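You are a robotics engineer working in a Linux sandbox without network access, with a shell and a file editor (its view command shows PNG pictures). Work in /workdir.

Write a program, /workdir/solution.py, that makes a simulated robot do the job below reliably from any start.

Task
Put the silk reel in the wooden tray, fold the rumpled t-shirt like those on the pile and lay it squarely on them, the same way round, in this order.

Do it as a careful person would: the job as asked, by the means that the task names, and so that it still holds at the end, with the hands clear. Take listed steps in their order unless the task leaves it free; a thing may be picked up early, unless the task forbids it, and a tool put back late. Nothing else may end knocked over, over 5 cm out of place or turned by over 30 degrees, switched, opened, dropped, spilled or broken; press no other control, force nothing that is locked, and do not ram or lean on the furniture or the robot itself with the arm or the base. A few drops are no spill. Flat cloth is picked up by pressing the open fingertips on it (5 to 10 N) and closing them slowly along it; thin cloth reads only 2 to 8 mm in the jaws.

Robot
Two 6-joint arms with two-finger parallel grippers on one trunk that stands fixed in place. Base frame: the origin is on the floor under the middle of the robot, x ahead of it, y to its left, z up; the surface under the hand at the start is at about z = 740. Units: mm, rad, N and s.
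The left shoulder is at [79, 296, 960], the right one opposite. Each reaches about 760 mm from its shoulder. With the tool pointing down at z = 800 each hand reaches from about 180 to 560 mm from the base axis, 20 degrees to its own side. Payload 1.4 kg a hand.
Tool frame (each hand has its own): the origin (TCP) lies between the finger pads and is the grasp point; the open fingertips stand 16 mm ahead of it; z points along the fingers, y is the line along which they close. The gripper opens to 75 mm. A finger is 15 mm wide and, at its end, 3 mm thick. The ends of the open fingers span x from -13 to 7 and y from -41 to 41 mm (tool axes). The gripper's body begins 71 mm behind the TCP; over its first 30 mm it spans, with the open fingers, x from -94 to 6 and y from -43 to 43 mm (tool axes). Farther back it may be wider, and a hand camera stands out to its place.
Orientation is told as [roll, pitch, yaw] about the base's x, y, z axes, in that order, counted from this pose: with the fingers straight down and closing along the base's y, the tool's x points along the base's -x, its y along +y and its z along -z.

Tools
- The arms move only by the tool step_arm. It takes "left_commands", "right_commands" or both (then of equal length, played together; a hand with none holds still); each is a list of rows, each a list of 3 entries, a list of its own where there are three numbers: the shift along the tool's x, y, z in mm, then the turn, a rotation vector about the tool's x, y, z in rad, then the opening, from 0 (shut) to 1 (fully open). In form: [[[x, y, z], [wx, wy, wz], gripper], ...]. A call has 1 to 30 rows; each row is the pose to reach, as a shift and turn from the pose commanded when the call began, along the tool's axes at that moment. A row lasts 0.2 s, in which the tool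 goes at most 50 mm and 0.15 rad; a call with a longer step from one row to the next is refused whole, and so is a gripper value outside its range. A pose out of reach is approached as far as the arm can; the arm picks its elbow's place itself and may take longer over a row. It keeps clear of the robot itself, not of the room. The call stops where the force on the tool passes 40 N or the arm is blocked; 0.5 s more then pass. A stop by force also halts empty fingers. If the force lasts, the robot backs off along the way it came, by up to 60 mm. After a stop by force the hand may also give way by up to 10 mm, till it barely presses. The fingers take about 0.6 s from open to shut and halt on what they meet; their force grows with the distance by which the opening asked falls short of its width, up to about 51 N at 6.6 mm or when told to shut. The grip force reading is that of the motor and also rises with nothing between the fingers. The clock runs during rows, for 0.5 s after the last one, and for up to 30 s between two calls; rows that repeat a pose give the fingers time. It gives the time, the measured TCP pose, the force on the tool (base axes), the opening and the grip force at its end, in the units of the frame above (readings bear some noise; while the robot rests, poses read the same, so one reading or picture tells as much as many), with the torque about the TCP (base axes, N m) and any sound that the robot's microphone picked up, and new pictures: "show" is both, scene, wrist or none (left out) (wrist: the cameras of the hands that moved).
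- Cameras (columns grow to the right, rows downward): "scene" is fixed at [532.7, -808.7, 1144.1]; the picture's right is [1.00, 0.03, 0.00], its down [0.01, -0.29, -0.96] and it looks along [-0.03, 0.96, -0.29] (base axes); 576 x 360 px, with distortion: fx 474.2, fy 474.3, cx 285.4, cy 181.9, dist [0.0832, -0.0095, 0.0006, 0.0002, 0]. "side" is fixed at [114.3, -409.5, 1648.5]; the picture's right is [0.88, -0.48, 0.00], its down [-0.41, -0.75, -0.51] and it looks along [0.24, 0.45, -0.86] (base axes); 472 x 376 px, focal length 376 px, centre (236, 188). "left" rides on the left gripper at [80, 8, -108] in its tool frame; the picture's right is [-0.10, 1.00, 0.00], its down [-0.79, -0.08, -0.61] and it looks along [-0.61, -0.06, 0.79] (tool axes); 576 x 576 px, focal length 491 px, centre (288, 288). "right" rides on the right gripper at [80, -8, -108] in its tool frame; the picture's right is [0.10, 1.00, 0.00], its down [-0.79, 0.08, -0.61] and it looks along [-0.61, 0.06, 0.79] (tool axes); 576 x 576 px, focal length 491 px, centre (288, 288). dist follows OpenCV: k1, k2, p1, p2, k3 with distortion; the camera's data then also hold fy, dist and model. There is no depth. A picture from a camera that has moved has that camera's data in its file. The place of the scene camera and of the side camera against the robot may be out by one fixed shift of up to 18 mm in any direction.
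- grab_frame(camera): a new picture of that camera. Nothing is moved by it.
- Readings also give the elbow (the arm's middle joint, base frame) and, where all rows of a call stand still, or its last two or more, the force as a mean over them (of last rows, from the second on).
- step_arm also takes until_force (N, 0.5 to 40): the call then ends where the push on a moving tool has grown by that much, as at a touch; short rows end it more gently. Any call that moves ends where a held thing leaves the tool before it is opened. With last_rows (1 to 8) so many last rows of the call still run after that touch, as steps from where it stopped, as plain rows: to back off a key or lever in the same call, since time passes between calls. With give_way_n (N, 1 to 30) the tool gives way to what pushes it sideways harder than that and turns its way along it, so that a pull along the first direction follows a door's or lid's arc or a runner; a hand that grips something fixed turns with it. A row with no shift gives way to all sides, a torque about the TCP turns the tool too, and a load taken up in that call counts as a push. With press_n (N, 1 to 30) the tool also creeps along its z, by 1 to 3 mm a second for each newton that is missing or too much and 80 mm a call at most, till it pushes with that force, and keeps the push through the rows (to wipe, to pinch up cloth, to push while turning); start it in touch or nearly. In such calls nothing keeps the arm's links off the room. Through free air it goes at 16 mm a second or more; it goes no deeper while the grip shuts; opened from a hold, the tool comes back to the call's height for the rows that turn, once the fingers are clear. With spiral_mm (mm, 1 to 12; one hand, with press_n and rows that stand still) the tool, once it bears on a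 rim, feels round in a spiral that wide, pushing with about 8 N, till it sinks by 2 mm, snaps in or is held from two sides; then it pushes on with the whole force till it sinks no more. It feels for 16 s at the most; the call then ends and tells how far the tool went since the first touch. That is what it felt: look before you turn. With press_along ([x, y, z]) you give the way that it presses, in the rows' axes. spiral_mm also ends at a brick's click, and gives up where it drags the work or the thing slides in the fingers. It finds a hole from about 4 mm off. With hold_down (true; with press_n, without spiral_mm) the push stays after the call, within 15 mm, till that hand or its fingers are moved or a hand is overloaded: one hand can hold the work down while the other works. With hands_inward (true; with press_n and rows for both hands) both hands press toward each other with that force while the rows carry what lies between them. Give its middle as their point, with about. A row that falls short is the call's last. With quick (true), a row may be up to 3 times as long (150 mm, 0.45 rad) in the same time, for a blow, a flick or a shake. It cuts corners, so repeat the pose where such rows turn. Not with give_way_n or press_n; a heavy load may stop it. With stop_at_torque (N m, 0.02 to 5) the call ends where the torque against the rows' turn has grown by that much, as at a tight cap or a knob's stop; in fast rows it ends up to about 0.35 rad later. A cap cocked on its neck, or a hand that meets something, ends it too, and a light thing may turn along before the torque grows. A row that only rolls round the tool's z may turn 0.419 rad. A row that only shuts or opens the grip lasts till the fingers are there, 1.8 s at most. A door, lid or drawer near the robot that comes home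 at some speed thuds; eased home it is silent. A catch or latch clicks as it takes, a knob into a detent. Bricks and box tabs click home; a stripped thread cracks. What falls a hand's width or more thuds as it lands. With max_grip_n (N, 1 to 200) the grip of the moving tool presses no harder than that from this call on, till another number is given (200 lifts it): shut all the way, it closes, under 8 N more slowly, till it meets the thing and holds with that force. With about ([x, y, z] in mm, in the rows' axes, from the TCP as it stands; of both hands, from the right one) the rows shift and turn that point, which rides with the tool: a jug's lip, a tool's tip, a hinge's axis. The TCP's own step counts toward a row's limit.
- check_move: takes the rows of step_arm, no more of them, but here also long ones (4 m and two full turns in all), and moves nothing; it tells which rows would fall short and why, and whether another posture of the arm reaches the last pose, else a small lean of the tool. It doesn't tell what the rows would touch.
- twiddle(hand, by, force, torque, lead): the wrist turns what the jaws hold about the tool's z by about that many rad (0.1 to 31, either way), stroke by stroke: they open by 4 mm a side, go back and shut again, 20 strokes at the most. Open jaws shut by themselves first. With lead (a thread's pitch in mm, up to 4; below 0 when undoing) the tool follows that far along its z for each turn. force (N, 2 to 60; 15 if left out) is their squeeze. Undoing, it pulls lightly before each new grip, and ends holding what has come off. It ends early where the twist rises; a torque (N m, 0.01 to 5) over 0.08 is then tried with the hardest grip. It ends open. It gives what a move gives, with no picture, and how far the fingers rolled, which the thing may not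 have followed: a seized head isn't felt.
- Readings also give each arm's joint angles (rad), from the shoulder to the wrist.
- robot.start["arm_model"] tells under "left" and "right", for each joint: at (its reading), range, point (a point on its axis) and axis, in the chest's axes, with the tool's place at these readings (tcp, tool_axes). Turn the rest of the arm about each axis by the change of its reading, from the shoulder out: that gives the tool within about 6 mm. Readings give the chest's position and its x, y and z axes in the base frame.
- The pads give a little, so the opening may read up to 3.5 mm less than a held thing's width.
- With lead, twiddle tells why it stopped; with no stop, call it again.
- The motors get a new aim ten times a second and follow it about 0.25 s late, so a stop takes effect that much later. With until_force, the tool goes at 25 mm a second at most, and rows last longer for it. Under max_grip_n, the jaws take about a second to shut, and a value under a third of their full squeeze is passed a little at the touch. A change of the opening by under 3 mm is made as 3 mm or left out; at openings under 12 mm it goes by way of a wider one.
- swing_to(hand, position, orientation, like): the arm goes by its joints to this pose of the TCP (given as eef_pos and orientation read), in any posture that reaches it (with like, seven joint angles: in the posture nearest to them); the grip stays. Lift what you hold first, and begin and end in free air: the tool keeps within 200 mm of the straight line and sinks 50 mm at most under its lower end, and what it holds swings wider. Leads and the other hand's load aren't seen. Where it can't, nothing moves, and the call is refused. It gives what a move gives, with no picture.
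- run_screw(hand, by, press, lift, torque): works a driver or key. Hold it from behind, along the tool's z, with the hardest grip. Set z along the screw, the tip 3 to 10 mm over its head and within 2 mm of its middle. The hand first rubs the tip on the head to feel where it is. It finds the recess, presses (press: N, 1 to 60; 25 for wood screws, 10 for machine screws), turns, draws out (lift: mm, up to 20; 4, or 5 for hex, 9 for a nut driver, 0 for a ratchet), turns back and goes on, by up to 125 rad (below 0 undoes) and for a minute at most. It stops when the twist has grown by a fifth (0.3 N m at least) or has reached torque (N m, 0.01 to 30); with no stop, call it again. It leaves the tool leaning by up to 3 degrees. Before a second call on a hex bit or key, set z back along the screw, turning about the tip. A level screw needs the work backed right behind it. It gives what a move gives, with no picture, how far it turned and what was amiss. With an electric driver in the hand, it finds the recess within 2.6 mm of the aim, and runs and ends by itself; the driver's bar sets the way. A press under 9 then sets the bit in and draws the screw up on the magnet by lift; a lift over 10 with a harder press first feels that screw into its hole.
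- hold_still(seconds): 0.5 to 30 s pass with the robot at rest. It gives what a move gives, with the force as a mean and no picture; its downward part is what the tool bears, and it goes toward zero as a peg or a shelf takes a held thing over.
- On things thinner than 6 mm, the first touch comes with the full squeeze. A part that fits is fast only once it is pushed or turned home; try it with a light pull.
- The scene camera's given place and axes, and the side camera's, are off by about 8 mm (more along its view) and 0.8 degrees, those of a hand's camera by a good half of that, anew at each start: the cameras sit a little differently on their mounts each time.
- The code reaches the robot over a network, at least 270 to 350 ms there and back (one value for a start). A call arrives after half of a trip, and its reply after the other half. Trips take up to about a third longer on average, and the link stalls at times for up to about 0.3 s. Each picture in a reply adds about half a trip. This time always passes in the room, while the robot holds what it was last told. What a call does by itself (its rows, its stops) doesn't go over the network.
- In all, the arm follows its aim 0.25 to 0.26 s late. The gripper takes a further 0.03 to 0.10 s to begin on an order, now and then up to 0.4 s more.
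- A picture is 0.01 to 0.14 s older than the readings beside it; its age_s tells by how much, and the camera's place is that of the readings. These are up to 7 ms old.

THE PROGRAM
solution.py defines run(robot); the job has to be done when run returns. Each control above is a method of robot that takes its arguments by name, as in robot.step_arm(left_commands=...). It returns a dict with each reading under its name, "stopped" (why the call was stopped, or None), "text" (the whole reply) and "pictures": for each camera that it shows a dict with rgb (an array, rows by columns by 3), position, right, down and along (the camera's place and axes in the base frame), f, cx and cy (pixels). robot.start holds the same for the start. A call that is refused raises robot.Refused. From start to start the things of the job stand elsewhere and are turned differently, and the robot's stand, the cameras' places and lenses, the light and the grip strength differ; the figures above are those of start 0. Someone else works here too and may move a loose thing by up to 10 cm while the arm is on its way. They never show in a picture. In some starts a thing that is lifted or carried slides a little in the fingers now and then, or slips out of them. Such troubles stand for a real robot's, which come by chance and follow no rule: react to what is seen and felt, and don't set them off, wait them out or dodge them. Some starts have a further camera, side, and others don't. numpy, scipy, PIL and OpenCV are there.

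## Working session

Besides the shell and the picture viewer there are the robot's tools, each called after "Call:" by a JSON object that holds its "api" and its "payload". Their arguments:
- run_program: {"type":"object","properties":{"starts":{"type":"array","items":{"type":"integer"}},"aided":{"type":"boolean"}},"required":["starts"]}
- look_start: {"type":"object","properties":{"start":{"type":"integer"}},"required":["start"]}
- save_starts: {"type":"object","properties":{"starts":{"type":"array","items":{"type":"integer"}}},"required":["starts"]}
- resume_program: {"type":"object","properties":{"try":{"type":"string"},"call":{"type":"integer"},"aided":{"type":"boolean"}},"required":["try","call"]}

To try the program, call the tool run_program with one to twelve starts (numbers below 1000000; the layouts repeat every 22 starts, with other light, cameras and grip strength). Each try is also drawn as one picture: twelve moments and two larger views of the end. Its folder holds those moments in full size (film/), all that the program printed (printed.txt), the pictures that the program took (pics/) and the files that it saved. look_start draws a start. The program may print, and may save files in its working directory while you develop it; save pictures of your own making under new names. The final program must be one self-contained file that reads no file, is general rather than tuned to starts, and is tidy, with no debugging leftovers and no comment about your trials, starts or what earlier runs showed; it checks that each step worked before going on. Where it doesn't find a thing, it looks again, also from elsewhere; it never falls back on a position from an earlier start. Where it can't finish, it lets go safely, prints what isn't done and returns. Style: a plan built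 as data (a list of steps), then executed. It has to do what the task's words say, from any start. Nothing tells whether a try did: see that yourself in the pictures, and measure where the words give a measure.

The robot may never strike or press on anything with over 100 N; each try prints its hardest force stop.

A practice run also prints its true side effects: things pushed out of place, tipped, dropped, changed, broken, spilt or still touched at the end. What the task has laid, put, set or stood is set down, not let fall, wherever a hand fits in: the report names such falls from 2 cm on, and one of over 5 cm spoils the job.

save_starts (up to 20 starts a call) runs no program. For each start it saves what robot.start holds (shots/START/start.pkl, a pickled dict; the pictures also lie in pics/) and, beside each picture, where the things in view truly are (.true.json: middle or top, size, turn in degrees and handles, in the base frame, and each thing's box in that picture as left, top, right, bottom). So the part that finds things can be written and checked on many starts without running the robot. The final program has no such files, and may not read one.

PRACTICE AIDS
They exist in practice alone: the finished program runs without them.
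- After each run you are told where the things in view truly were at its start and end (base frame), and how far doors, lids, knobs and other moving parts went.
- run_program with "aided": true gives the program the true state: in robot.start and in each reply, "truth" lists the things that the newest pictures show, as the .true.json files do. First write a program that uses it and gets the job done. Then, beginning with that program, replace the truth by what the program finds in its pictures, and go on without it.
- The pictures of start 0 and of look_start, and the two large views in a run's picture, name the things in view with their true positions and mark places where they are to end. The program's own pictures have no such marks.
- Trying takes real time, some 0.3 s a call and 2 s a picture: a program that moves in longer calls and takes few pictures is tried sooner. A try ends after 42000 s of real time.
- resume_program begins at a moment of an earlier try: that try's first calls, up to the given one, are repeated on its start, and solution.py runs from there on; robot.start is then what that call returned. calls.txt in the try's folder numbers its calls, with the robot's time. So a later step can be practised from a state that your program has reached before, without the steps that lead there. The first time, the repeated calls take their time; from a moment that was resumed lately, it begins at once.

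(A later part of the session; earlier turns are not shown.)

```bash
cd /workdir/dev; cat src/30_calib* src/40_rig*
```

```text
# ---------------------------------------------------------------- self-calibration
# An arm's errors: six joint offsets, the give of three joints under the arm's weight,
# and the shift and turn of the camera on its mount.

ERROR_SPREAD = np.array([.008, .008, .008, .04, .04, .04, .001, .001, .003, 4, 4, 6, .005, .005, .005])
USUAL_ERRORS = np.array([0, 0, 0, 0, 0, 0, .0005, .0005, .008, 0, 0, 0, 0, 0, 0])
FINGER_POINTS = np.array([[4.2, -39.4, 16.0], [4.2, 39.4, 16.0]]) - TIP


def remounted(mount, errors):
    return Pose(mount.p + errors[9:12], Rotation.from_rotvec(errors[12:15]).as_matrix() @ mount.R)


def find_fingers(views):
    """The open fingers are the colourless part of all pictures: their points, and the mask beside them."""
    colour = np.mean([np.ptp(cv2.GaussianBlur(v.rgb, (0, 0), 0.8), axis=2) for v in views], axis=0)
    expected = (FINGER_POINTS - views[0].mount.p) @ views[0].mount.R @ views[0].K.T
    clear = np.zeros(colour.shape, np.uint8)
    cv2.fillPoly(clear, [np.array(CLEAR_OF_GRIPPER)], 1)
    found = []
    for (u, v), outward in zip((expected[:, :2] / expected[:, 2:]).astype(int), (-1, 1)):
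        window = colour[v - 50:v + 70, u - 75:u + 75]
        level = 0.6 * np.percentile(window[80:], 8) + 0.4 * np.percentile(window[:20], 30)
        dark = cv2.morphologyEx((window < level).astype(np.uint8), cv2.MORPH_OPEN, np.ones((3, 3)))
        labels = cv2.connectedComponents(dark)[1]
        rows, columns = np.nonzero(labels == np.bincount(labels[-1], dark[-1], 1).argmax())
        if not 5 < rows.min() < 95:
            return None, clear
        found.append((u - 75 + columns[rows <= rows.min() + 2].mean(), v - 50.5 + rows.min()))
    if abs(found[1][0] - found[0][0] - 265) > 45:
        return None, clear
    clear[:400] = 1
    for (u, v), outward in zip(found, (-1, 1)):
        outline = [(-10, -8), (8, -8), (55, 52), (260, 250), (-30, 250), (-30, 130), (-22, 30)]
        cv2.fillPoly(clear, [np.array([(u + outward * a, v + b) for a, b in outline], np.int32)], 0)
    return np.array(found), clear


def table_texture(view):
    """The fine grain of the bare table, seen from above at 1 mm a pixel: (grain, mask, origin)."""
    usable = view.colours.table & (view.arm.clear > 0) & (view.depths() < 560)
    usable = cv2.erode(usable.astype(np.uint8), np.ones((9, 9)))
    if usable.sum() < 3000:
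        return None
    places = view.to_plane(np.argwhere(usable)[::50, ::-1])
    origin = np.floor(places.min(axis=0)) - 30
    size = tuple(int(s) for s in places.max(axis=0) + 30 - origin)
    mask = (view.warp(usable.astype(np.float32), origin, size, 1.0) > 0.99).astype(np.float32)
    shade = view.warp(np.log(view.rgb.mean(axis=2, dtype=np.float32) + 8), origin, size, 1.0) * mask
    fine, coarse = (cv2.GaussianBlur(shade, (0, 0), s) / (cv2.GaussianBlur(mask, (0, 0), s) + 1e-6) for s in (1.2, 4))
    return np.clip(fine - coarse, -0.04, 0.04) * mask, mask.astype(np.uint8), origin


def find_patch(patch, texture, place, radius):
    """Where a patch lies in a table texture, within the radius of a place, or None."""
    grain, mask, origin = texture
    half = patch.shape[0] // 2
    x, y = (place - origin).astype(int)
    if not (0 <= x < mask.shape[1] and 0 <= y < mask.shape[0] and mask[y, x]):
        return None
    x0, y0 = max(x - half - radius, 0), max(y - half - radius, 0)
    score = cv2.matchTemplate(grain[y0:y + half + radius + 1, x0:x + half + radius + 1], patch, cv2.TM_CCORR_NORMED)
    _, best, _, (u, v) = cv2.minMaxLoc(score)
    if best < 0.55 or u in (0, score.shape[1] - 1) or v in (0, score.shape[0] - 1):
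        return None
    fine = [0.5 * (a - c) / min(a - 2 * b + c, -1e-6) for a, b, c in (score[v, u - 1:u + 2], score[v - 1:v + 2, u])]
    score[max(v - 5, 0):v + 6, max(u - 5, 0):u + 6] = 0
    return origin + [x0 + half + u, y0 + half + v] + fine if score.max() < 0.85 * best else None


def match_table(views, radius, half=24):
    """Pairs of rays from two views that meet on one mark of the table: rows of (view, ray, view, ray)."""
    textures = [(i, t) for i, t in enumerate(map(table_texture, views)) if t is not None]
    pairs = []
    for i, (grain, mask, origin) in textures:
        inside = cv2.erode(mask, np.ones((2 * half - 7, 2 * half - 7)))
        marks = cv2.goodFeaturesToTrack(grain, 30, 0.05, 25, mask=inside, blockSize=25)
        for x, y in [] if marks is None else marks[:, 0].astype(int):
            patch, place = grain[y - half:y + half + 1, x - half:x + half + 1], origin + [x, y]
            for j, texture in textures:
                again = find_patch(patch, texture, place, radius) if j != i else None
                if again is not None:
                    pairs.append([i, *views[i].rays(views[i].project(at_height(place, 0)))[0],
                                  j, *views[j].rays(views[j].project(at_height(again, 0)))[0]])
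    return np.array(pairs).reshape(-1, 8)


def calibrate(arms, views):
    """Fits both arms' errors so that all views agree about the table. Returns how many matches agree."""
    own = {hand: [v for v in views if v.arm is arms[hand]] for hand in HANDS}
    fingers = {}
    for hand in HANDS:
        fingers[hand], arms[hand].clear = find_fingers(own[hand])

    def errors_of(x):
        return dict(zip(HANDS, USUAL_ERRORS + x.reshape(2, -1) * ERROR_SPREAD))

    def gaps(x, pairs):
        errors = errors_of(x)
        cameras = [v.camera_with(errors[v.arm.hand]) for v in views]
        p, R = np.array([c.p for c in cameras]), np.array([c.R for c in cameras])
        hits = []
        for half in (pairs[:, :4], pairs[:, 4:]):
            index = half[:, 0].astype(int)
            d = np.einsum("nij,nj->ni", R[index], half[:, 1:])
            hits.append(p[index, :2] + d[:, :2] * (TABLE_Z - p[index, 2:]) / d[:, 2:])
        return hits[0] - hits[1]

    def priors(x):
        terms = [x]
        for hand, errors in errors_of(x).items():
            for view in own[hand][:2]:
                true_tip = forward(hand, bent(view.q, view.torques, errors))[0].p
                terms.append((true_tip - forward(hand, view.q)[0].p) / 6)
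            if fingers[hand] is not None:
                mount = remounted(own[hand][0].mount, errors)
                seen = (FINGER_POINTS - mount.p) @ mount.R @ own[hand][0].K.T
                terms.append((seen[:, :2] / seen[:, 2:] - fingers[hand]).ravel() / 1.5)
        return np.concatenate(terms)

    x = ((np.array([arms[hand].errors for hand in HANDS]) - USUAL_ERRORS) / ERROR_SPREAD).ravel()
    for radius, scales in ((60, (30, 10, 5, 3)), (20, (3, 3))):
        pairs = match_table(views, radius)
        for scale in scales:
            weights = 1 / np.hypot(1, np.linalg.norm(gaps(x, pairs), axis=1, keepdims=True) / scale)
            weights /= 2 * np.sqrt(1 + len(pairs) / 80)
            x = least_squares(lambda y: np.r_[(gaps(y, pairs) * weights).ravel(), priors(y)], x, max_nfev=3).x
        for hand, errors in errors_of(x).items():
            arms[hand].errors = errors
        for view in views:
            view.camera = view.camera_with(view.arm.errors)
    return int(np.sum(np.linalg.norm(gaps(x, pairs), axis=1) < 4))


# ---------------------------------------------------------------- moving the arms

ROW_TIME, ROW_SHIFT, ROW_TURN = 0.2, 46.0, 0.135
JOINT_STIFFNESS = np.array([80.0, 80.0, 80.0, 10.0, 10.0, 10.0])        # N m per rad
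JOINT_FRICTION = np.array([0.004, 0.013, 0.008, 0.007, 0.006, 0.006])   # by which a joint trails its command, in rad


class Arm:
    """What is known of one arm: its errors, the angles q that it should read, and those that it was told."""

    def __init__(self, hand, q, opening):
        self.hand, self.opening = hand, opening
        self.errors, self.clear = USUAL_ERRORS.copy(), None
        self.rest_at(q)

    def rest_at(self, q):
        self.q = self.told = q
        tip = self.true_pose(q)
        yaw, tilt = angles_of(tip.R)
        self.goal = Goal(tip.p, q[0] + wrap(yaw - q[0]), tilt, LOOK)

    def true_pose(self, q):
        return forward(self.hand, bent(q, weight_torques(self.hand, q), self.errors))[0]

    def leading(self, path):
        """The commands for a path: they run ahead of it by as much as friction holds the joints back."""
        lead, commands = np.clip(self.told - self.q, -JOINT_FRICTION, JOINT_FRICTION), []
        for before, q in zip([self.q, *path], path):
            lead = np.clip(lead + 1.5 * (q - before), -JOINT_FRICTION, JOINT_FRICTION)
            commands.append(q + lead)
        return commands

    def pressing(self, force):
        """The command that presses the fingertips straight down where they are."""
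        tip, origins, frames = forward(self.hand, self.q)
        torques = load_torques(origins, frames, tip.p, force)
        return self.q + torques / JOINT_STIFFNESS + JOINT_FRICTION * np.tanh(torques / 0.1)

    def rows(self, commands, openings):
        start, poses = forward(self.hand, self.told)[0], forward(self.hand, np.array(commands))[0]
        shifts = (poses.p - poses.R @ TIP - start.p + start.R @ TIP) @ start.R
        return [[shift.tolist(), turn.tolist(), float(opening / OPEN)]
                for shift, turn, opening in zip(shifts, rotvec(start.R.T @ poses.R), openings)]


class Rig:
    """Both arms, moved together along planned paths."""

    def __init__(self, robot):
        self.robot, self.reply = robot, robot.start
        self.arms = {hand: Arm(hand, inverse(hand, self.reading(hand)), OPEN if self.width(hand) > 40 else 0.0)
                     for hand in HANDS}

    def reading(self, hand):
        R = Rotation.from_euler("xyz", self.reply[hand + "_orientation"]).as_matrix() @ DOWN
        return Pose(np.array(self.reply[hand + "_eef_pos"]) + R @ TIP, R)

    def pose(self, hand):
        """Where the fingertips truly are."""
        return self.arms[hand].true_pose(inverse(hand, self.reading(hand)))

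    def width(self, hand):
        return self.reply[hand + "_gripper_width"]

    def views(self):
        pictures = self.reply.get("pictures") or {}
        return [View(self.arms[hand], pictures[hand], self.reading(hand)) for hand in HANDS if hand in pictures]

    def restart(self, hands=HANDS):
        """Sets the commands to where the hands are, so that shifts count from a known pose."""
        for hand in hands:
            pose = self.reading(hand)
            self.arms[hand].rest_at(inverse(hand, pose))
            try:
                self.reply = self.robot.swing_to(hand=hand, position=(pose.p - pose.R @ TIP).tolist(),
                                                 orientation=Rotation.from_matrix(pose.R @ DOWN).as_euler("xyz").tolist())
            except self.robot.Refused:
                continue

    def play(self, commands, openings=None, **options):
        """Runs one call, with a row for each command. Raises Stopped if it is cut short."""
        for hand, track in commands.items():
            arm = self.arms[hand]
            widths = (openings or {}).get(hand, [arm.opening] * len(track))
            options[hand + "_commands"] = arm.rows(track, widths)
            arm.told, arm.opening = track[-1], widths[-1]
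        self.reply = self.robot.step_arm(**options)
        stopped = self.reply["stopped"] or next((key for key in self.reply if "out of reach" in key), None)
        if stopped:
            self.restart(commands)
            raise Stopped(stopped)

    def in_rows(self, path, speed):
        """The commands of both arms for a path, at steps that fit into a row."""
        knots, needs = {}, []
        for index, (hand, arm) in enumerate(self.arms.items()):
            coarse = [arm.told, *arm.leading(path[:, index])]
            knots[hand] = resampled(coarse, np.arange(len(coarse)), np.linspace(0, len(path), 8 * len(path) + 1))
            tips = forward(hand, knots[hand])[0]
            needs += [np.linalg.norm(np.diff(tips.p - tips.R @ TIP, axis=0), axis=1) / min(speed * ROW_TIME, ROW_SHIFT),
                      np.linalg.norm(rotvec(tips.R[:-1].swapaxes(1, 2) @ tips.R[1:]), axis=1) / ROW_TURN]
        times = np.r_[0, np.cumsum(np.max(needs, axis=0) + 1e-4)]
        rows = np.linspace(0, times[-1], int(times[-1]) + 2)[1:]
        return {hand: resampled(knots[hand], times, rows) for hand in HANDS}

    def in_reach(self, commands):
        count = len(commands["left"])
        picked = np.unique(np.linspace(0, count - 1, min(count, 30)).round().astype(int))
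        rows = {hand + "_commands": arm.rows(commands[hand][picked], [arm.opening] * 30) for hand, arm in self.arms.items()}
        return "fall short" not in self.robot.check_move(**rows)["text"]

    def move(self, *stations, speed=200, way=None, rest=0, show="none", **options):
        """Takes the hands through the stations, each a goal for one hand or both."""
        knots = knots_through(self.arms, stations, way)
        for margin in (0, 12, 28):
            path = smooth_path(self.arms, knots, margin)
            commands = self.in_rows(path, speed)
            if self.in_reach(commands):
                break
        else:
            raise Trouble("the arms find no way")
        count = len(commands["left"])
        rows = np.minimum(np.arange(count + rest), count - 1)
        parts = np.array_split(rows, -(-len(rows) // 30))
        for part in parts:
            self.play({hand: commands[hand][part] for hand in HANDS}, show=show if part is parts[-1] else "none", **options)
        for index, (hand, arm) in enumerate(self.arms.items()):
            arm.q, arm.goal = path[-1, index], knots[hand][-1]

    def set_jaws(self, hands, openings, **options):
        """Steps the jaws through the openings while the hands stand still."""
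        self.play({hand: [self.arms[hand].told] * len(openings) for hand in hands},
                  {hand: openings for hand in hands}, **options)

    def look(self, station):
        """Takes the open hands to the station, through free air, and returns what their cameras show."""
        for hand in station:
            self.arms[hand].opening = OPEN
        self.move(station, speed=230, way=ROAM, rest=1, show="wrist")
        return [view for view in self.views() if view.arm.hand in station]


def viewpoint(hand, radius, inward, height, tilt=0.0, turn=0.0):
    """A goal by its distance from the shoulder and by angles in degrees, mirrored for the two hands."""
    swing = -SIDE[hand] * np.radians(inward)
    place = shoulder(hand)[:2] + radius * direction(swing)
    return Goal(at_height(place, height), swing + SIDE[hand] * np.radians(turn), np.radians(tilt), LOOK)
```

```bash
cd /workdir/dev; cat src/50_map*; cat harness.py xcommon.py
```

```text
# ---------------------------------------------------------------- maps of the table

MAP_ORIGIN, MAP_SIZE, MAP_STEP = np.array([100.0, -760.0]), (400, 760), 2.0


def to_cells(xy):
    return (np.asarray(xy, float)[..., :2] - MAP_ORIGIN) / MAP_STEP


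def to_places(cells):
    return np.asarray(cells, float) * MAP_STEP + MAP_ORIGIN


def disc(radius):
    size = 2 * int(round(radius / MAP_STEP)) + 1
    return cv2.getStructuringElement(cv2.MORPH_ELLIPSE, (size, size))


def painted(outline):
    mask = np.zeros(MAP_SIZE[::-1], np.uint8)
    cv2.fillPoly(mask, [np.round(to_cells(outline)).astype(np.int32)], 1)
    return mask


def outlines(mask):
    """The outer outlines of a mask's patches, the largest first."""
    found = cv2.findContours(mask.astype(np.uint8), cv2.RETR_EXTERNAL, cv2.CHAIN_APPROX_NONE)[0]
    return [to_places(c[:, 0]) for c in sorted(found, key=cv2.contourArea, reverse=True)]


def area(outline):
    return cv2.contourArea(np.asarray(outline, np.float32))


def clearance(mask):
    """For each cell, how far it lies outside the mask; inside it is negative."""
    inside, outside = (cv2.distanceTransform(np.uint8(m), cv2.DIST_L2, cv2.DIST_MASK_PRECISE) for m in (mask > 0, mask == 0))
    return (outside - inside + np.where(mask > 0, 0.5, -0.5)) * MAP_STEP


def read_map(layer, places):
    return map_coordinates(layer, np.moveaxis(to_cells(places)[..., ::-1], -1, 0), order=1, mode="nearest")


class TableMap:
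    """Several views merged as seen from above, at the level h mm over the table.

    A thing that stands up hides the table behind it from some views, so a sight of bare table counts most."""

    def __init__(self, views, h=2.0):
        votes = np.zeros(MAP_SIZE[::-1] + (4,), np.float32)
        for view in views:
            depths = view.depths(h)
            weight = view.arm.clear * (depths < 900) * (300 / depths) ** 3
            weight[[0, -1]] = weight[:, [0, -1]] = 0
            layers = np.dstack(view.colours) * weight[..., None]
            votes += view.warp(layers.astype(np.float32), MAP_ORIGIN, MAP_SIZE, MAP_STEP, h)
        self.seen = votes.sum(axis=2) > 0
        winner = (votes * [3, 1, 1, 1]).argmax(axis=2)
        self.table, self.cloth, self.wood, self.red = (self.seen & (winner == k) for k in range(4))

    def garments(self):
        """The outlines of the large patches of cloth, the largest first."""
        solid = cv2.morphologyEx(np.uint8(self.cloth), cv2.MORPH_OPEN, disc(4))
        return [outline for outline in outlines(solid) if area(outline) > 15000]


class Frame:
    """Coordinates on the table: along a heading, and across it to the left."""

    def __init__(self, origin, angle):
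        self.origin, self.angle = np.array(origin, float)[:2], angle
        self.along, self.across = self.axes = np.array([direction(angle), direction(angle + np.pi / 2)])

    def at(self, a, u):
        return self.origin + a * self.along + u * self.across

    def placed(self, points):
        return self.origin + np.asarray(points) @ self.axes

    def of(self, points):
        return (np.asarray(points)[..., :2] - self.origin) @ self.axes.T


def dotted(corners, spacing=8.0):
    """Points at even steps along a chain of corners."""
    lengths = np.r_[0, np.cumsum(np.linalg.norm(np.diff(corners, axis=0), axis=1))]
    return resampled(corners, lengths, np.linspace(0, lengths[-1], int(lengths[-1] / spacing) + 1))


def fit_edge(shape, outline, origins, angles):
    """The frame, near one of the origins and angles, that lays a shape on the outline; and the mean miss."""
    distance, points = clearance(painted(outline)), dotted(shape)
    turns = np.array([points @ Frame((0, 0), angle).axes for angle in angles])
    misses = np.minimum(abs(read_map(distance, origins[:, None, None] + turns)), 20).mean(axis=2)
    i, j = np.unravel_index(misses.argmin(), misses.shape)
    fit = least_squares(lambda x: read_map(distance, Frame(x[:2], x[2]).placed(points)), [*origins[i], angles[j]],
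                        loss="soft_l1", f_scale=2, x_scale=[1, 1, 0.01])
    return Frame(fit.x[:2], fit.x[2]), float(abs(fit.fun).mean())

# ---- development harness
import os, re, time, pickle, sys
np.set_printoptions(precision=1, suppress=True, linewidth=200)
RUN = os.path.basename(os.getcwd())
_m = re.search(r'start(\d+)', RUN)
START = int(_m.group(1)) if _m else 0
_log = open('log.txt', 'a')
def log(*a):
    print(*a, file=_log, flush=True)
class Tap:
    def __init__(s, robot):
        s.r = robot; s.start = robot.start; s.Refused = robot.Refused; s.n = 0; s.truth = robot.start.get('truth'); s.f = open('rec.pkl', 'wb')
        s.keep('start', {}, robot.start)
    def keep(s, name, k, r):
        c = dict(r); c.pop('text', None)
        c['pictures'] = {n: {**p, 'rgb': cv2.imencode('.png', p['rgb'], [cv2.IMWRITE_PNG_COMPRESSION, 1])[1]} for n, p in (r.get('pictures') or {}).items()}
        pickle.dump((name, k, c), s.f); s.f.flush()
    def __getattr__(s, name):
        def call(**k):
            t = time.time(); r = getattr(s.r, name)(**k); s.n += 1
            s.keep(name, k, r)
            if name == 'check_move':
                if 'every row' not in r['text']: log(s.n, 'CHECK', r['text'][:300])
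                return r
            if r.get('truth'): s.truth = r['truth']
            extra = {a: b for a, b in r.items() if not a.startswith(('left_', 'right_', 'chest', 'taken')) and 'allow a turn' not in a and a not in ('t', 'text', 'truth', 'pictures', 'stopped', 'arm_model', 'stops so far')}
            hs = ' '.join('%s %s w%.1f F%s' % (h[0], np.array(r[h + '_eef_pos']), r[h + '_gripper_width'], np.array(r[h + '_force'])) for h in HANDS if h + '_commands' in k and 0)
            log('#' * (not (r.get('stopped') or extra)) + str(s.n), name, 'real %.0f' % (time.time() - t), 't', r.get('t'), hs, r.get('stopped') or '', extra or '')
            return r
        return call
    def thing(s, name):
        return [t for t in s.truth or [] if t['name'].startswith(name) and 'centre' in t]
    def snap(s, label, cams=('side',)):
        for c in cams:
            if c not in s.start['pictures']: c = 'scene'
            im = s.grab_frame(camera=c)['pictures'][c]['rgb'][..., ::-1]
            cv2.imwrite('s_%03d_%s_%s.jpg' % (s.n, label, c), im)
        for t in s.thing('rumpled'): log('#TRUTH', label, re.sub(r'\.0|[ \']', '', str({k: v for k, v in t.items() if k not in ('name', 'box')})))
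def save_map(tap, m, label, lines=(), points=()):
    im = np.ascontiguousarray(m.rgb[..., ::-1])
    for l in lines: cv2.polylines(im, [np.round(to_cells(l)).astype(np.int32)], True, (255, 0, 255), 1)
    for p in points: cv2.drawMarker(im, tuple(int(v) for v in np.round(to_cells(p))), (255, 0, 0), 0, 8, 1)
    cv2.imwrite('m_%03d_%s.png' % (tap.n, label), im.transpose(1, 0, 2)[::-1, ::-1])

_smooth = smooth_path
def smooth_path(arms, knots, margin=0.0):
    q = _smooth(arms, knots, margin); d = np.abs(np.diff(np.concatenate([[[arms[h].q for h in HANDS]], q]), axis=0))
    if d.max() > 0.7: log('   JUMP %.2f' % d.max(), np.unravel_index(d.argmax(), d.shape), len(q), (q[:, np.unravel_index(d.argmax(), d.shape)[1]][:, [0, 4, 5]].T * 57).round().astype(int).tolist())
    return q
import json

SURVEY = [((230, -8, 195, -15, 0), (230, -15, 195, -15, 0)), ((300, 0, 250, 0, 0), (300, -10, 250, 0, 0)),
          ((400, 10, 150, 0, 40),) * 2, ((400, 10, 150, 0, -40),) * 2, ((480, 20, 180, 15, 0),) * 2,
          ((320, 33, 245, 0, 0),) * 2, ((230, 35, 195, -15, 0),) * 2]
def gaze(rig, poses):
    views = []
    for l, r in poses: views += rig.look({'left': viewpoint('left', *l), 'right': viewpoint('right', *r)})
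    return views
def survey(rig):
    views = rig.views()
    rig.restart()
    views += gaze(rig, SURVEY)
    log('matches', calibrate(rig.arms, views))
    pickle.dump({h: (a.errors, a.clear) for h, a in rig.arms.items()}, open('cal.pkl', 'wb'))
    return views
def corner_near(outline, p, reach=35, arm=14):
    a, b = np.roll(outline, arm, 0) - outline, np.roll(outline, -arm, 0) - outline
    cosine = (a * b).sum(1) / np.linalg.norm(a, axis=1) / np.linalg.norm(b, axis=1)
    convex = (a[:, 0] * b[:, 1] - a[:, 1] * b[:, 0]) > 0
    i = np.argmax(np.where((np.linalg.norm(outline - p[:2], axis=1) < reach) & convex, cosine, -2))
    n = len(outline)
    return outline[i], unit(outline[(i + 22) % n] - outline[(i + 3) % n]), unit(outline[(i - 22) % n] - outline[(i - 3) % n])
def walk(outline, p, step, length):
    i = np.argmin(np.linalg.norm(outline - p, axis=1)); pts = outline[(i + step * np.arange(300)) % len(outline)]
    j = np.argmax(np.linalg.norm(pts - p, axis=1) >= length)
    return pts[j], unit(pts[j] - pts[max(j - 25, 0)])


def lifted(station, h, slack=None):
    return {k: g._replace(p=g.p + [0, 0, h], slack=slack or g.slack) for k, g in station.items()}
def where(rig, label, hands=HANDS):
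    log('  ', label, *['%s off %s ang %s w %.1f' % (h[0], rig.pose(h).p - rig.arms[h].goal.p, np.degrees(angles_of(rig.pose(h).R)).round(), rig.width(h)) for h in hands])
def strain(rig, station):
    knots = {h: [station[h]] for h in HANDS}
    q = smooth_path(rig.arms, {h: [station[h]] * 6 for h in HANDS})[-1:]
    return float(np.sum(shortcomings(rig.arms, q, {h: Goal(*map(np.array, zip(*knots[h]))) for h in HANDS}, 0) ** 2))
def pinch(rig, station, opening=32, force=7, top=8.0, label='pressed'):
    for h in station: rig.arms[h].opening = opening[h] if isinstance(opening, dict) else opening
    rig.move(lifted(station, 90), way=ROAM)
    rig.move(lifted(station, top + 6), speed=150)
    rig.move(station, speed=100)
    rows = {h: [rig.arms[h].told + (rig.arms[h].pressing(force) - rig.arms[h].told) * s for s in [.2, .4, .6, .8, 1, 1]] for h in station}
    rig.play(rows)
    where(rig, 'touch ' + label, station)
    n = int(max(rig.arms[h].opening for h in station) - 16 + 7) // 8
    rig.play({h: [rig.arms[h].told] * (n + 1) for h in station}, {h: list(np.linspace(rig.arms[h].opening, 16, n + 1)[1:]) + [0] for h in station})
    where(rig, label, station)
def release(rig, hands, opening=26, up=70):
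    rig.set_jaws(hands, [opening])
    rig.move(lifted({h: rig.arms[h].goal for h in hands}, up, CARRY), speed=150)
STRIP = [((480, 20, 180, 15, 0),) * 2, ((400, 25, 200, 0, 0),) * 2, ((290, 35, 215, -8, 0),) * 2]
PILE = [((300, 0, 240, 0, 0), (300, -10, 240, 0, 0)), ((300, 0, 240, 0, 0), (420, -10, 200, 5, 0))]
def strip_place(near, obstacles):
    """The middle and the heading of the strip that keep it clear of the other things and suit both arms."""
    free = cv2.distanceTransform(1 - obstacles, cv2.DIST_L2, 5) * MAP_STEP
    rim = np.array([(a, u) for a in np.linspace(-225, 225, 10) for u in (-100, 0, 110)])
    found = []
    for angle in -SIDE[near] * np.radians(np.arange(0, 41, 5)):
        along, across = direction(angle), direction(angle + np.pi / 2)
        for middle in np.mgrid[400:521:10, -160:161:10].reshape(2, -1).T:
            cells = to_cells(middle + rim @ [along, across]).astype(int)
            inner = middle - 188 * along - SIDE[near] * 110 * across
            outer = middle + 180 * along - SIDE[near] * 110 * across
            arm = unit(outer - shoulder(OTHER[near])[:2])
            gap = abs((inner - shoulder(OTHER[near])[:2]) @ [arm[1], -arm[0]])
            far = reach(OTHER[near], middle + 180 * along + SIDE[near] * 110 * across)
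            hem = (middle + rim @ [along, across])[:, 0].min()
            found.append((crowding(free[cells[:, 1], cells[:, 0]].min(), 50, 12) + crowding(gap, 215, 45) + crowding(inner[0], 250, 15)
                          + crowding(-far, -600, 60) + crowding(hem, 215, 15) + (angle / 0.35) ** 2, angle, middle))
    cost, angle, middle = min(found, key=lambda f: f[0])
    log('strip place', near, 'cost %.1f' % cost, middle, np.degrees(angle))
    return middle, angle
def true_obstacles(tap):
    mask = np.zeros(MAP_SIZE[::-1], np.uint8)
    T = json.load(open('/workdir/dev/layouts.json'))[str(START % 22)]
    pile, tray = np.array(T['folded']['centre'][:2]), np.array(T['wooden']['centre'][:2])
    mask |= painted(pile + np.array([(-115, -95), (115, -95), (115, 95), (-115, 95)]))
    cv2.circle(mask, tuple(int(v) for v in to_cells(tray)), 40, 1, -1)
    return mask, pile
def shot(tap, views, label, box=(140, 680, -330, 270)):
    cv2.imwrite('o_%03d_%s.jpg' % (tap.n, label), ortho(views, *box, grid=100))
def ortho(views,x0,x1,y0,y1,step=1.0,h=2.0,grid=50):
    size=(int((x1-x0)/step),int((y1-y0)/step));acc=np.zeros(size[::-1]+(3,),'f4');W=np.zeros(size[::-1],'f4')
    for v in views:
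        d=v.depths(h);w=cv2.distanceTransform(np.pad(v.arm.clear[1:-1,1:-1],1),cv2.DIST_L2,3).clip(0,40)/40*(300/d)**4
        w=v.warp(w.astype('f4'),(x0,y0),size,step,h)**2;acc+=v.warp(v.rgb,(x0,y0),size,step,h)*w[...,None];W+=w
    im=(acc/(W[...,None]+1e-12)).astype('u1')[...,::-1].transpose(1,0,2)[::-1,::-1].copy()
    if grid:
        for x in range(int(np.ceil(x0/grid)*grid),x1,grid):
            r=int((x1-x)/step)-1;im[r,::4]=255;cv2.putText(im,str(x),(2,r-2),0,.4,(255,255,255))
        for y in range(int(np.ceil(y0/grid)*grid),y1,grid):
            c=int((y1-y)/step)-1;im[::4,c]=255;cv2.putText(im,str(y),(c+2,12),0,.4,(255,255,255))
    return im
def watch(hand, xy, h=210, tilt=-18, level=0, turn=0):
    """A goal from which the camera has the place in the clear middle of its picture."""
    yaw = azimuth(hand, xy) + SIDE[hand] * np.radians(turn); R = attitude(yaw, np.radians(tilt))
    camera, ray = R @ [82, 0, -124], R @ [-0.468, 0, 0.899]
    spot = camera + ray * (h - level + camera[2]) / -ray[2]
    return Goal(at_height(np.asarray(xy) - spot[:2], h), yaw, np.radians(tilt), LOOK)
def extent(out, origin, angle):
    L = (out - origin) @ np.array([direction(angle), direction(angle + np.pi / 2)]).T
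    lo, hi = L[:, 0].min(), L[:, 0].max()
    return L, 'a %.0f..%.0f ' % (lo, hi) + ' '.join('[%.0f %.0f]' % (s.min(), s.max()) for s in (L[np.abs(L[:, 0] - a) < 5, 1] for a in np.linspace(lo + 25, hi - 50, 4)))
def make_strip(tap, rig, span=372, pu=102, th=180, tu=130, closing=(24, 16, 0)):
    T = tap.thing('rumpled')[0]; c = np.array(T['own_corners'])
    obstacles, pile = true_obstacles(tap)
    views = survey(rig); m = TableMap(views)
    out = min(outlines(m.cloth)[:2], key=lambda o: norm(o.mean(0) - T['centre'][:2]))
    tipc, e1, e2 = corner_near(out, c[2])
    edge, _ = walk(out, tipc, 1 if e1[0] > e2[0] else -1, 192 - (pu - 92) * 1.1)
    axis = heading(edge - tipc) - np.radians(57.7)
    p, hem, seam = corner_near(out, c[1])
    if hem[0] > seam[0]: hem, seam = seam, hem
    top, low = Goal(at_height(edge - 18 * direction(axis), 0), axis, 0, LEVEL), Goal(at_height(p + (156 - pu) * hem + 35 * seam, 0), heading(seam), 0, LEVEL)
    save_map(tap, m, 'start', [out], [top.p, low.p])
    costs = {near: strain(rig, {near: low, OTHER[near]: top}) for near in HANDS}; log('points', top.p, low.p, costs)
    near = 'left' if costs['left'] < costs['right'] + 3 else 'right'; far = OTHER[near]
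    middle, angle = strip_place(near, obstacles); along, across = direction(angle), direction(angle + np.pi / 2)
    def line(u, h, s=span): return {far: Goal(at_height(middle + s / 2 * along + u * across, h), angle, 0, CARRY), near: Goal(at_height(middle - s / 2 * along + u * across, h), angle, 0, CARRY)}
    station = {near: low, far: top}
    pinch(rig, station, 32, closing)
    rig.move(lifted(station, 110, CARRY), line(-20, 270, span - 20), line(-50, 375), rest=2, speed=160); where(rig, 'hang')
    rig.move(line(-90, 350), line(-50, 295), line(tu - 60 - (180 - th) * .5, 235), line(tu, th), speed=120); where(rig, 'turn')
    rig.move(line(min(tu - 50, 70), min(th, 175)), line(-20, 90), line(-80, 28), line(-96, 8), speed=120); where(rig, 'down')
    release(rig, HANDS)
    return middle, angle, pile
def cloth_near(tap, views, place, label, h=8):
    shot(tap, views, label, (int(place[0]) - 270, int(place[0]) + 270, int(place[1]) - 270, int(place[1]) + 270))
    m = TableMap(views, h)
    return m, min([o for o in outlines(m.cloth) if area(o) > 15000], key=lambda o: norm(o.mean(0) - place))
```

```bash
cd /workdir/dev; cat xfold.py xgrip.py exp13.py
```

```text
class Frame:
    def __init__(s, c, phi): s.c, s.phi = np.array(c, float), phi; s.M = np.array([direction(phi), direction(phi + np.pi / 2)])
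    def at(s, a, u): return s.c + np.array([a, u]) @ s.M
    def of(s, p): return (np.asarray(p)[..., :2] - s.c) @ s.M.T
def facing(hand, xy, closing, bias=0.0):
    """The yaw nearest to the arm's own heading at which the jaws close along a direction."""
    az = azimuth(hand, xy) + bias; return az + wrap(2 * (closing - np.pi / 2 - az)) / 2
def fold_over(rig, station, normal, line, opening, h_end, rise=.65, speed=110):
    stations = []
    for s in np.linspace(0, np.pi, 7)[1:]:
        st = {}
        for k, g in station.items():
            rho = line - g.p[:2] @ normal; r = rho - opening / 2
            shift = rho - r * np.cos(s) - 10 * s / np.pi
            st[k] = g._replace(p=at_height(g.p[:2] + shift * normal, rise * r * np.sin(s) + 8 + (h_end - 8) * s / np.pi), slack=CARRY)
        stations.append(st)
    rig.move(lifted(station, 16, CARRY), *stations, speed=speed); where(rig, 'folded')
def let_go(rig, hands, normal, sweep=30, opening=28):
    rig.set_jaws(hands, [opening])
    st = {k: rig.arms[k].goal._replace(p=rig.arms[k].goal.p + [*(normal * sweep), 6]) for k in hands}
    rig.move(st, lifted(st, 70), speed=120)
def eye(k, p, level=0): return watch(k, p, 210 + level * .6, tilt=float(np.clip((reach(k, p) - 520) / 8, -18, 12)), level=level)
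def scan(rig, F, *pairs, level=0):
    views = []
    for a, b in pairs: views += rig.look({'left': eye('left', F.at(*a), level), 'right': eye('right', F.at(*b), level)})
    return views
def corner_goal(hand, F, corner, ends, sides, angle, inset, bias=0.0, h=0):
    """A pinch at a corner; ends and sides are the outward signs along and across."""
    t = np.radians(angle); out = np.array([ends * np.cos(t), sides * np.sin(t)])
    off = {0: (inset, 12), 90: (14, inset), 45: (inset * .7 + 5, inset * .7 + 5)}[angle]
    xy = F.at(corner[0] - ends * off[0], corner[1] - sides * off[1])
    return Goal(at_height(xy, h), facing(hand, xy, heading(out @ F.M), bias), 0.1, LEVEL)
def end_corners(L, ends, back):
    top = (ends * L[:, 0]).max(); sel = L[np.abs(ends * L[:, 0] - top + back) < 10, 1]
    return {k: (ends * (ends * L[np.abs(L[:, 1] - u - SIDE[k] * 16) < 5, 0]).max(), u) for k, u in (('left', sel.min()), ('right', sel.max()))}

FOOTPRINT = np.array([(200, 105), (150, 105), (100, 105), (50, 105), (0, 105), (-50, 105), (-100, 105), (-160, 105), (-222, 105), (-222, 0), (-222, -160),
                      (-160, -160), (-100, -160), (-40, -160), (10, -190), (50, -215), (92, -245), (135, -190), (175, -140), (222, -57), (222, 57)])
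def strip_place(rig, obstacles):
    free = cv2.distanceTransform(1 - obstacles, cv2.DIST_L2, 5) * MAP_STEP - cv2.distanceTransform(obstacles, cv2.DIST_L2, 5) * MAP_STEP
    frames = [Frame(c, np.radians(phi)) for phi in range(-175, -70, 10) for c in np.mgrid[440:561:20, -110:111:20].reshape(2, -1).T]
    cells = to_cells([F.c + FOOTPRINT @ F.M for F in frames]).astype(int).clip(0)
    cost = crowding(free[cells[..., 1], cells[..., 0]].min(axis=1), 25, 8)
    keep = np.argsort(cost)[:max(np.sum(cost < 4), 60)]; frames, cost = [frames[i] for i in keep], cost[keep]
    FREE, LEV = (2, 2, 9, 0.8, 2.0), (1, 1, .15, 0.3, 0.02)
    def G(F, hand, a, u, h, closing=None):
        p = F.at(a, u)
        return Goal(at_height(p, h), azimuth(hand, p) if closing is None else facing(hand, p, F.phi + closing), 0.1, FREE if closing is None else LEV)
    parts = [strains(rig.arms, [{'left': G(F, 'left', *l), 'right': G(F, 'right', *r)} for F in frames]) for l, r in
             (((-186, -255, 345), (186, -255, 345)), ((-186, 88, 8), (186, 88, 8)), ((-200, -142, 0, np.pi / 2), (88, -230, 0, np.pi / 2)), ((190, -80, 0, 0), (190, 80, 0, 0)), ((265, -80, 130), (265, 80, 130)), ((-45, -80, 0, np.pi / 2), (-45, 80, 0, np.pi / 2)))]
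    parts.append(np.array([crowding(F.at(186, -255)[0], 225, 12) for F in frames]))
    i = np.argmin(cost + sum(parts)); log('place', np.degrees(frames[i].phi).round(), frames[i].c, 'cost %.1f' % cost[i], np.array(parts)[:, i], len(frames))
    return frames[i]
def obstacles_true(tap):
    mask, pile = true_obstacles(tap); mask[:, :int(to_cells([150 if pile[0] < 360 else 200, 0])[0])] = 1
    return mask, pile
Spot = namedtuple('Spot', 'goal out inset opening level')
def edge_along(view, place, out, level, reach=40):
    """How far from the place the cloth ends in the direction out, or None."""
    steps, sides = np.arange(-reach, reach + 1.0), np.arange(-5, 6.0)
    points = place + steps[:, None, None] * out + sides[:, None] * [-out[1], out[0]]
    pixels = view.project(np.dstack([points, np.full(points.shape[:2], TABLE_Z + level)])).reshape(points.shape).astype(np.float32)
    share = cv2.remap(classify(view.rgb).cloth.astype(np.float32), pixels, None, cv2.INTER_LINEAR).mean(axis=1)
    bare = np.flatnonzero(share < 0.5)
    return steps[bare[0]] - 0.5 if len(bare) and bare[0] > 0 else None
def press_and_close(rig, station, force, top, label):
    rig.move(lifted(station, top + 6), speed=150)
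    rig.move(station, speed=100)
    rig.play({h: [rig.arms[h].told + (rig.arms[h].pressing(force) - rig.arms[h].told) * s for s in [.2, .4, .6, .8, 1, 1]] for h in station})
    n = int(max(rig.arms[h].opening for h in station) - 14 + 7) // 8
    rig.play({h: [rig.arms[h].told] * (n + 1) for h in station}, {h: list(np.linspace(rig.arms[h].opening, 14, n + 1)[1:]) + [0] for h in station})
    where(rig, label, station)
def pinch2(tap, rig, spots, force=7, top=8, label='', least=1.2):
    station = {}
    for attempt in range(3):
        for h, s in spots.items(): rig.arms[h].opening = s.opening + 6 * attempt
        rig.move(lifted({h: s.goal for h, s in spots.items()}, 85), way=ROAM if attempt == 0 else None, rest=1, show='wrist')
        for view in rig.views():
            h = view.arm.hand
            if h not in spots: continue
            s = spots[h]; edge = edge_along(view, s.goal.p[:2] + s.inset * s.out, s.out, s.level) if s.inset is not None else None
            log('   refine', label, h, edge)
            station[h] = s.goal._replace(p=s.goal.p + [*(((edge or 0) - 6 * attempt) * s.out), 0])
            im = view.rgb[..., ::-1].copy()
            for side in (-1, 1): cv2.drawMarker(im, tuple(int(v) for v in view.project(at_height(station[h].p[:2] + side * view.arm.opening / 2 * direction(s.goal.yaw + np.pi / 2), s.level))[0]), (255, 0, 0), 0, 8, 1)
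            cv2.imwrite('p_%03d_%s%s.jpg' % (tap.n, label, h[0]), im[:288, 144:432])
        press_and_close(rig, {h: station[h] for h in spots}, force, top, label)
        spots = {h: s for h, s in spots.items() if rig.width(h) < least}
        if not spots: return station
        rig.set_jaws(list(spots), [20]); rig.move(lifted({h: station[h] for h in spots}, 30))
    raise Trouble('no cloth')
def spot(hand, place, out, inset, opening, level=3, closing=None, slack=LEVEL):
    xy = place - inset * out
    return Spot(Goal(at_height(xy, 0), facing(hand, xy, heading(out) if closing is None else closing), 0.1, slack), out, inset, opening, level)
def truth_in(tap, F, label):
    T = tap.thing('rumpled')[0]; P = F.of(T['own_corners'] + [T['neck']]); log('  ', label, 'TRUE', str(P.round().astype(int).tolist()).replace(' ', ''), 'top', T['top_z']); return P
def keep(tap, rig, label, *state):
    pickle.dump(({h: (a.errors, a.clear, a.opening) for h, a in rig.arms.items()}, [(s.c, s.phi) if isinstance(s, Frame) else s for s in state]), open('state_%s.pkl' % label, 'wb')); log('STATE', label, tap.n)
def finish(tap, rig, pile):
    views = rig.look({'left': viewpoint('left', 300, 0, 240), 'right': watch('right', pile + [70, 0], 240, -18, 50)}) [1:] + rig.look({'right': watch('right', pile - [70, 0], 230, -22, 50)})
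    cv2.imwrite('o_999_end.jpg', ortho(views, int(pile[0]) - 200, int(pile[0]) + 200, int(pile[1]) - 200, int(pile[1]) + 200, h=66, grid=0)); tap.snap('end', ('scene',))
    truth_in(tap, Frame(pile, 0), 'end'); log('box', str((np.array(tap.thing('rumpled')[0]['corners'])[:, :2] - pile).astype(int).tolist()).replace(' ', ''))
# A (hem inset), B sleeve (down the cuff, inset, opening), C (inset, opening), D (inset, opening, force, from fold)
VARIANTS = {9: (22, (25, 8, 22), (13, 22), (22, 40, 9, 180)), 31: (22, (25, 13, 22), (16, 26), (8, 44, 9, 180)), 53: (35, (35, 6, 26), (10, 22), (14, 50, 12, 180)), 75: (22, (15, 8, 22), (18, 30), (22, 40, 5, 180)),
            16: (22, (25, 4, 24), (13, 22), (16, 28, 9, 180)), 38: (28, (35, 12, 20), (16, 26), (2, 40, 9, 180)), 60: (22, (25, 8, 22), (11, 18), (28, 52, 9, 180)),
            4: (22, (25, 8, 22), (13, 22), (10, 32, 9, 180)), 26: (28, (35, 13, 22), (16, 26), (22, 40, 14, 180)), 48: (22, (15, 6, 26), (13, 22), (8, 44, 5, 180)), 8: (22, (25, 8, 22), (16, 26), (22, 40, 9, 165)), 21: (28, (25, 8, 22), (13, 22), (14, 40, 9, 180))}
def step_a(tap, rig, obstacles, tab):
    pu, span = 102, 372 + 35 - tab
    T = tap.thing('rumpled')[0]; c = np.array(T['own_corners'])
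    views = survey(rig); m = TableMap(views); F = strip_place(rig, obstacles)
    out = min(outlines(m.cloth)[:2], key=lambda o: norm(o.mean(0) - T['centre'][:2]))
    tipc, e1, e2 = corner_near(out, c[2])
    edge, _ = walk(out, tipc, 1 if e1[0] > e2[0] else -1, 192 - (pu - 92) * 1.1)
    axis = heading(edge - tipc) - np.radians(57.7)
    p, hem, seam = corner_near(out, c[1])
    if hem[0] > seam[0]: hem, seam = seam, hem
    station = {'right': Goal(at_height(edge - 18 * direction(axis), 0), axis, 0, LEVEL), 'left': Goal(at_height(p + (156 - pu) * hem + tab * seam, 0), heading(seam), 0, LEVEL)}
    pinch(rig, station, label='A')
    def line(G, u, h, s=span): return {'right': Goal(at_height(G.at(186, u), h), G.phi, 0, CARRY), 'left': Goal(at_height(G.at(186 - s, u), h), G.phi, 0, CARRY)}
    mid = (station['left'].p + station['right'].p)[:2] / 2; phi0 = heading(station['right'].p - station['left'].p); hang = F.at(0, -262)
    turn = [line(Frame(mid + (hang - mid) * s ** 2 + np.array([50, -40]) * np.sin(np.pi * s), phi0 + (F.phi - phi0) * s), 0, h, span - 10) for s, h in ((0.03, 270), (.15, 375), (.3, 375), (.45, 375), (.6, 375), (.8, 375), (1, 375))]
    rig.move(lifted(station, 110, CARRY), *turn, rest=3, speed=160); where(rig, 'hang'); tap.snap('hang', ('scene',))
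    rig.move(line(F, -260, 350), line(F, -192, 290), line(F, -70, 190), line(F, 30, 90), line(F, 75, 28), line(F, 88, 8), speed=120); where(rig, 'down')
    release(rig, HANDS, 20)
    views = scan(rig, F, ((-160, -90), (170, 40)), ((130, -150), (-120, 50)), ((0, -90), (20, 160))); m, out = cloth_near(tap, views, F.c, 'a', 4)
    L, text = extent(out, F.c, F.phi); log('laid', text); truth_in(tap, F, 'a')
    edge = np.polyfit(*L[(L[:, 1] > 55) & (np.abs(L[:, 0]) < 170)].T, 1)
    return Frame(F.at(0, edge[1] - 92), F.phi + edge[0]), out
def step_b(tap, rig, F, out, down, inset, opening):
    along, across = F.M; L = F.of(out)
    sleeve = L[(L[:, 1] < -175) & (L[:, 0] > -30)]
    tip, corner = (F.at(*P[np.argmax(P @ d)]) for P, d in ((sleeve, (.25, -1)), (L, (-1, -1))))
    cuff = np.array([-0.85, 0.52]) @ F.M; outward = np.array([-0.52, -0.85]) @ F.M
    spots = {'right': spot('right', tip + down * cuff, unit(outward - across), inset, opening), 'left': spot('left', corner + 18 * along, -across, 10, 26)}
    station = pinch2(tap, rig, spots, label='B')
    fold_over(rig, station, across, F.at(0, -94) @ across, opening - 2, 16)
    let_go(rig, HANDS, across, 25, 22)
    views = scan(rig, F, ((-160, -40), (170, 40)), ((150, -60), (-120, 50)), ((0, -40), (20, 180))); m, out = cloth_near(tap, views, F.c, 'b', 8)
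    L, text = extent(out, F.c, F.phi); log('strip', text); truth_in(tap, F, 'b')
    return L
def step_c(tap, rig, F, L, inset, opening, target=-80):
    along, across = F.M
    hem = np.median(L[(L[:, 0] < L[:, 0].min() + 25) & (np.abs(L[:, 1]) < 60), 0]); C = end_corners(L, 1, 60)
    station = pinch2(tap, rig, {k: spot(k, F.at(c[0], c[1] + SIDE[k] * 14), along, inset, opening, 6) for k, c in C.items()}, 8, 14, 'S')
    a0 = np.mean([F.of(g.p)[0] for g in station.values()]); length = a0 - opening / 2 - hem
    def hold(a, h, tilt=0): return {k: g._replace(p=at_height(g.p[:2] + (a - a0) * along, h), slack=CARRY, tilt=tilt) for k, g in station.items()}
    far = target + length - 70; log('drag to %.0f length %.0f hem %.0f' % (far, length, hem))
    rig.move(hold(a0, 40), hold(a0 + (far - a0) * .3, 110), hold(far, 130), speed=100, rest=1); where(rig, 'dragged'); tap.snap('c1', ('scene',))
    end = truth_in(tap, F, 'dragged')[:2, 0].min() - 12 + 35
    rig.move(*[hold(far + (end - far) * s, h, .4 * s) for s, h in ((.15, 150), (.35, 155), (.55, 135), (.75, 95), (.9, 55), (1, 22))], speed=100); where(rig, 'folded %.0f' % end); tap.snap('c2', ('scene',)); truth_in(tap, F, 'folded')
    let_go(rig, HANDS, -along, 25, 22)
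    F = Frame(F.at(end + 75, 0), F.phi)
    views = scan(rig, F, ((-70, -60), (70, 90)), ((70, -90), (-70, 60))); m, out = cloth_near(tap, views, F.c, 'c', 14)
    L, text = extent(out, F.c, F.phi); log('half', text); truth_in(tap, F, 'c')
    return F, L
def step_d(tap, rig, F, L, pile, inset, opening, force, length):
    along, across = F.M
    u0 = (L[:, 1].min() + L[:, 1].max()) / 2; fold = np.median(L[(L[:, 0] > L[:, 0].max() - 25) & (np.abs(L[:, 1] - u0) < 60), 0])
    side = L[np.abs(L[:, 0] - fold + length) < 8, 1]; u0 = (side.min() + side.max()) / 2
    station = pinch2(tap, rig, {k: spot(k, F.at(fold - length, u), -SIDE[k] * across, inset, opening, 12) for k, u in (('left', side.min()), ('right', side.max()))}, force, 26, 'D')
    c1 = F.at(fold - length, u0); half = (np.ptp(side) / 2 - inset - opening / 2) + 2; log('held half %.0f' % half, 'at %.0f' % (fold - length))
    def hold(c, h, t=-np.pi, tilt=.6): return {k: Goal(at_height(Frame(c, t).at(0, -SIDE[k] * max(half, np.ptp(side) / 2 - inset - 8)), h), station[k].yaw - F.phi + t, tilt, CARRY) for k in HANDS}
    rig.move(hold(c1 + 10 * along, 60, F.phi), hold(c1 + 60 * along, 170, F.phi), hold(c1 + 100 * along, length + 75, F.phi), speed=120, rest=1); where(rig, 'hang'); tap.snap('d0', ('scene',))
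    x0 = pile[0] - 110
    rig.move(hold((c1 + 100 * along + [x0 + 60, pile[1]]) / 2, length + 75), hold(np.array([x0 + 15, pile[1]]), length + 75), speed=150, rest=3); where(rig, 'over'); tap.snap('d1', ('scene',))
    rig.move(*[hold(np.array([x0 + x, pile[1]]), 42 + h, tilt=t) for x, h, t in ((15, length + 5, .6), (.35 * length, .88 * length, .6), (.72 * length, .58 * length, .5), (.95 * length, .28 * length, .4), (length, 18, .3))], speed=100); where(rig, 'laid')
    tap.snap('d2', ('scene',))
    release(rig, HANDS, opening)
def finish(tap, rig, pile):
    views = rig.look({'left': viewpoint('left', 300, 0, 240), 'right': watch('right', pile + [70, 0], 240, -18, 50)}) [1:] + rig.look({'right': watch('right', pile - [70, 0], 230, -22, 50)})
    cv2.imwrite('o_999_end.jpg', ortho(views, int(pile[0]) - 200, int(pile[0]) + 200, int(pile[1]) - 200, int(pile[1]) + 200, h=66, grid=0)); tap.snap('end', ('scene',))
    truth_in(tap, Frame(pile, 0), 'end'); log('box', str((np.array(tap.thing('rumpled')[0]['corners'])[:, :2] - pile).astype(int).tolist()).replace(' ', ''))
def _run(robot):
    tap = Tap(robot); rig = Rig(tap); A, B, C, D = VARIANTS[START]; log(VARIANTS[START])
    obstacles, pile = obstacles_true(tap)
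    F, out = step_a(tap, rig, obstacles, A); keep(tap, rig, 'a', F, out)
    L = step_b(tap, rig, F, out, *B); keep(tap, rig, 'b', F, L)
    F, L = step_c(tap, rig, F, L, *C); keep(tap, rig, 'c', F, L)
    step_d(tap, rig, F, L, pile, *D)
    finish(tap, rig, pile)
def run(robot):
    import traceback
    try: _run(robot)
    except Exception: log(traceback.format_exc()[-1500:])
```

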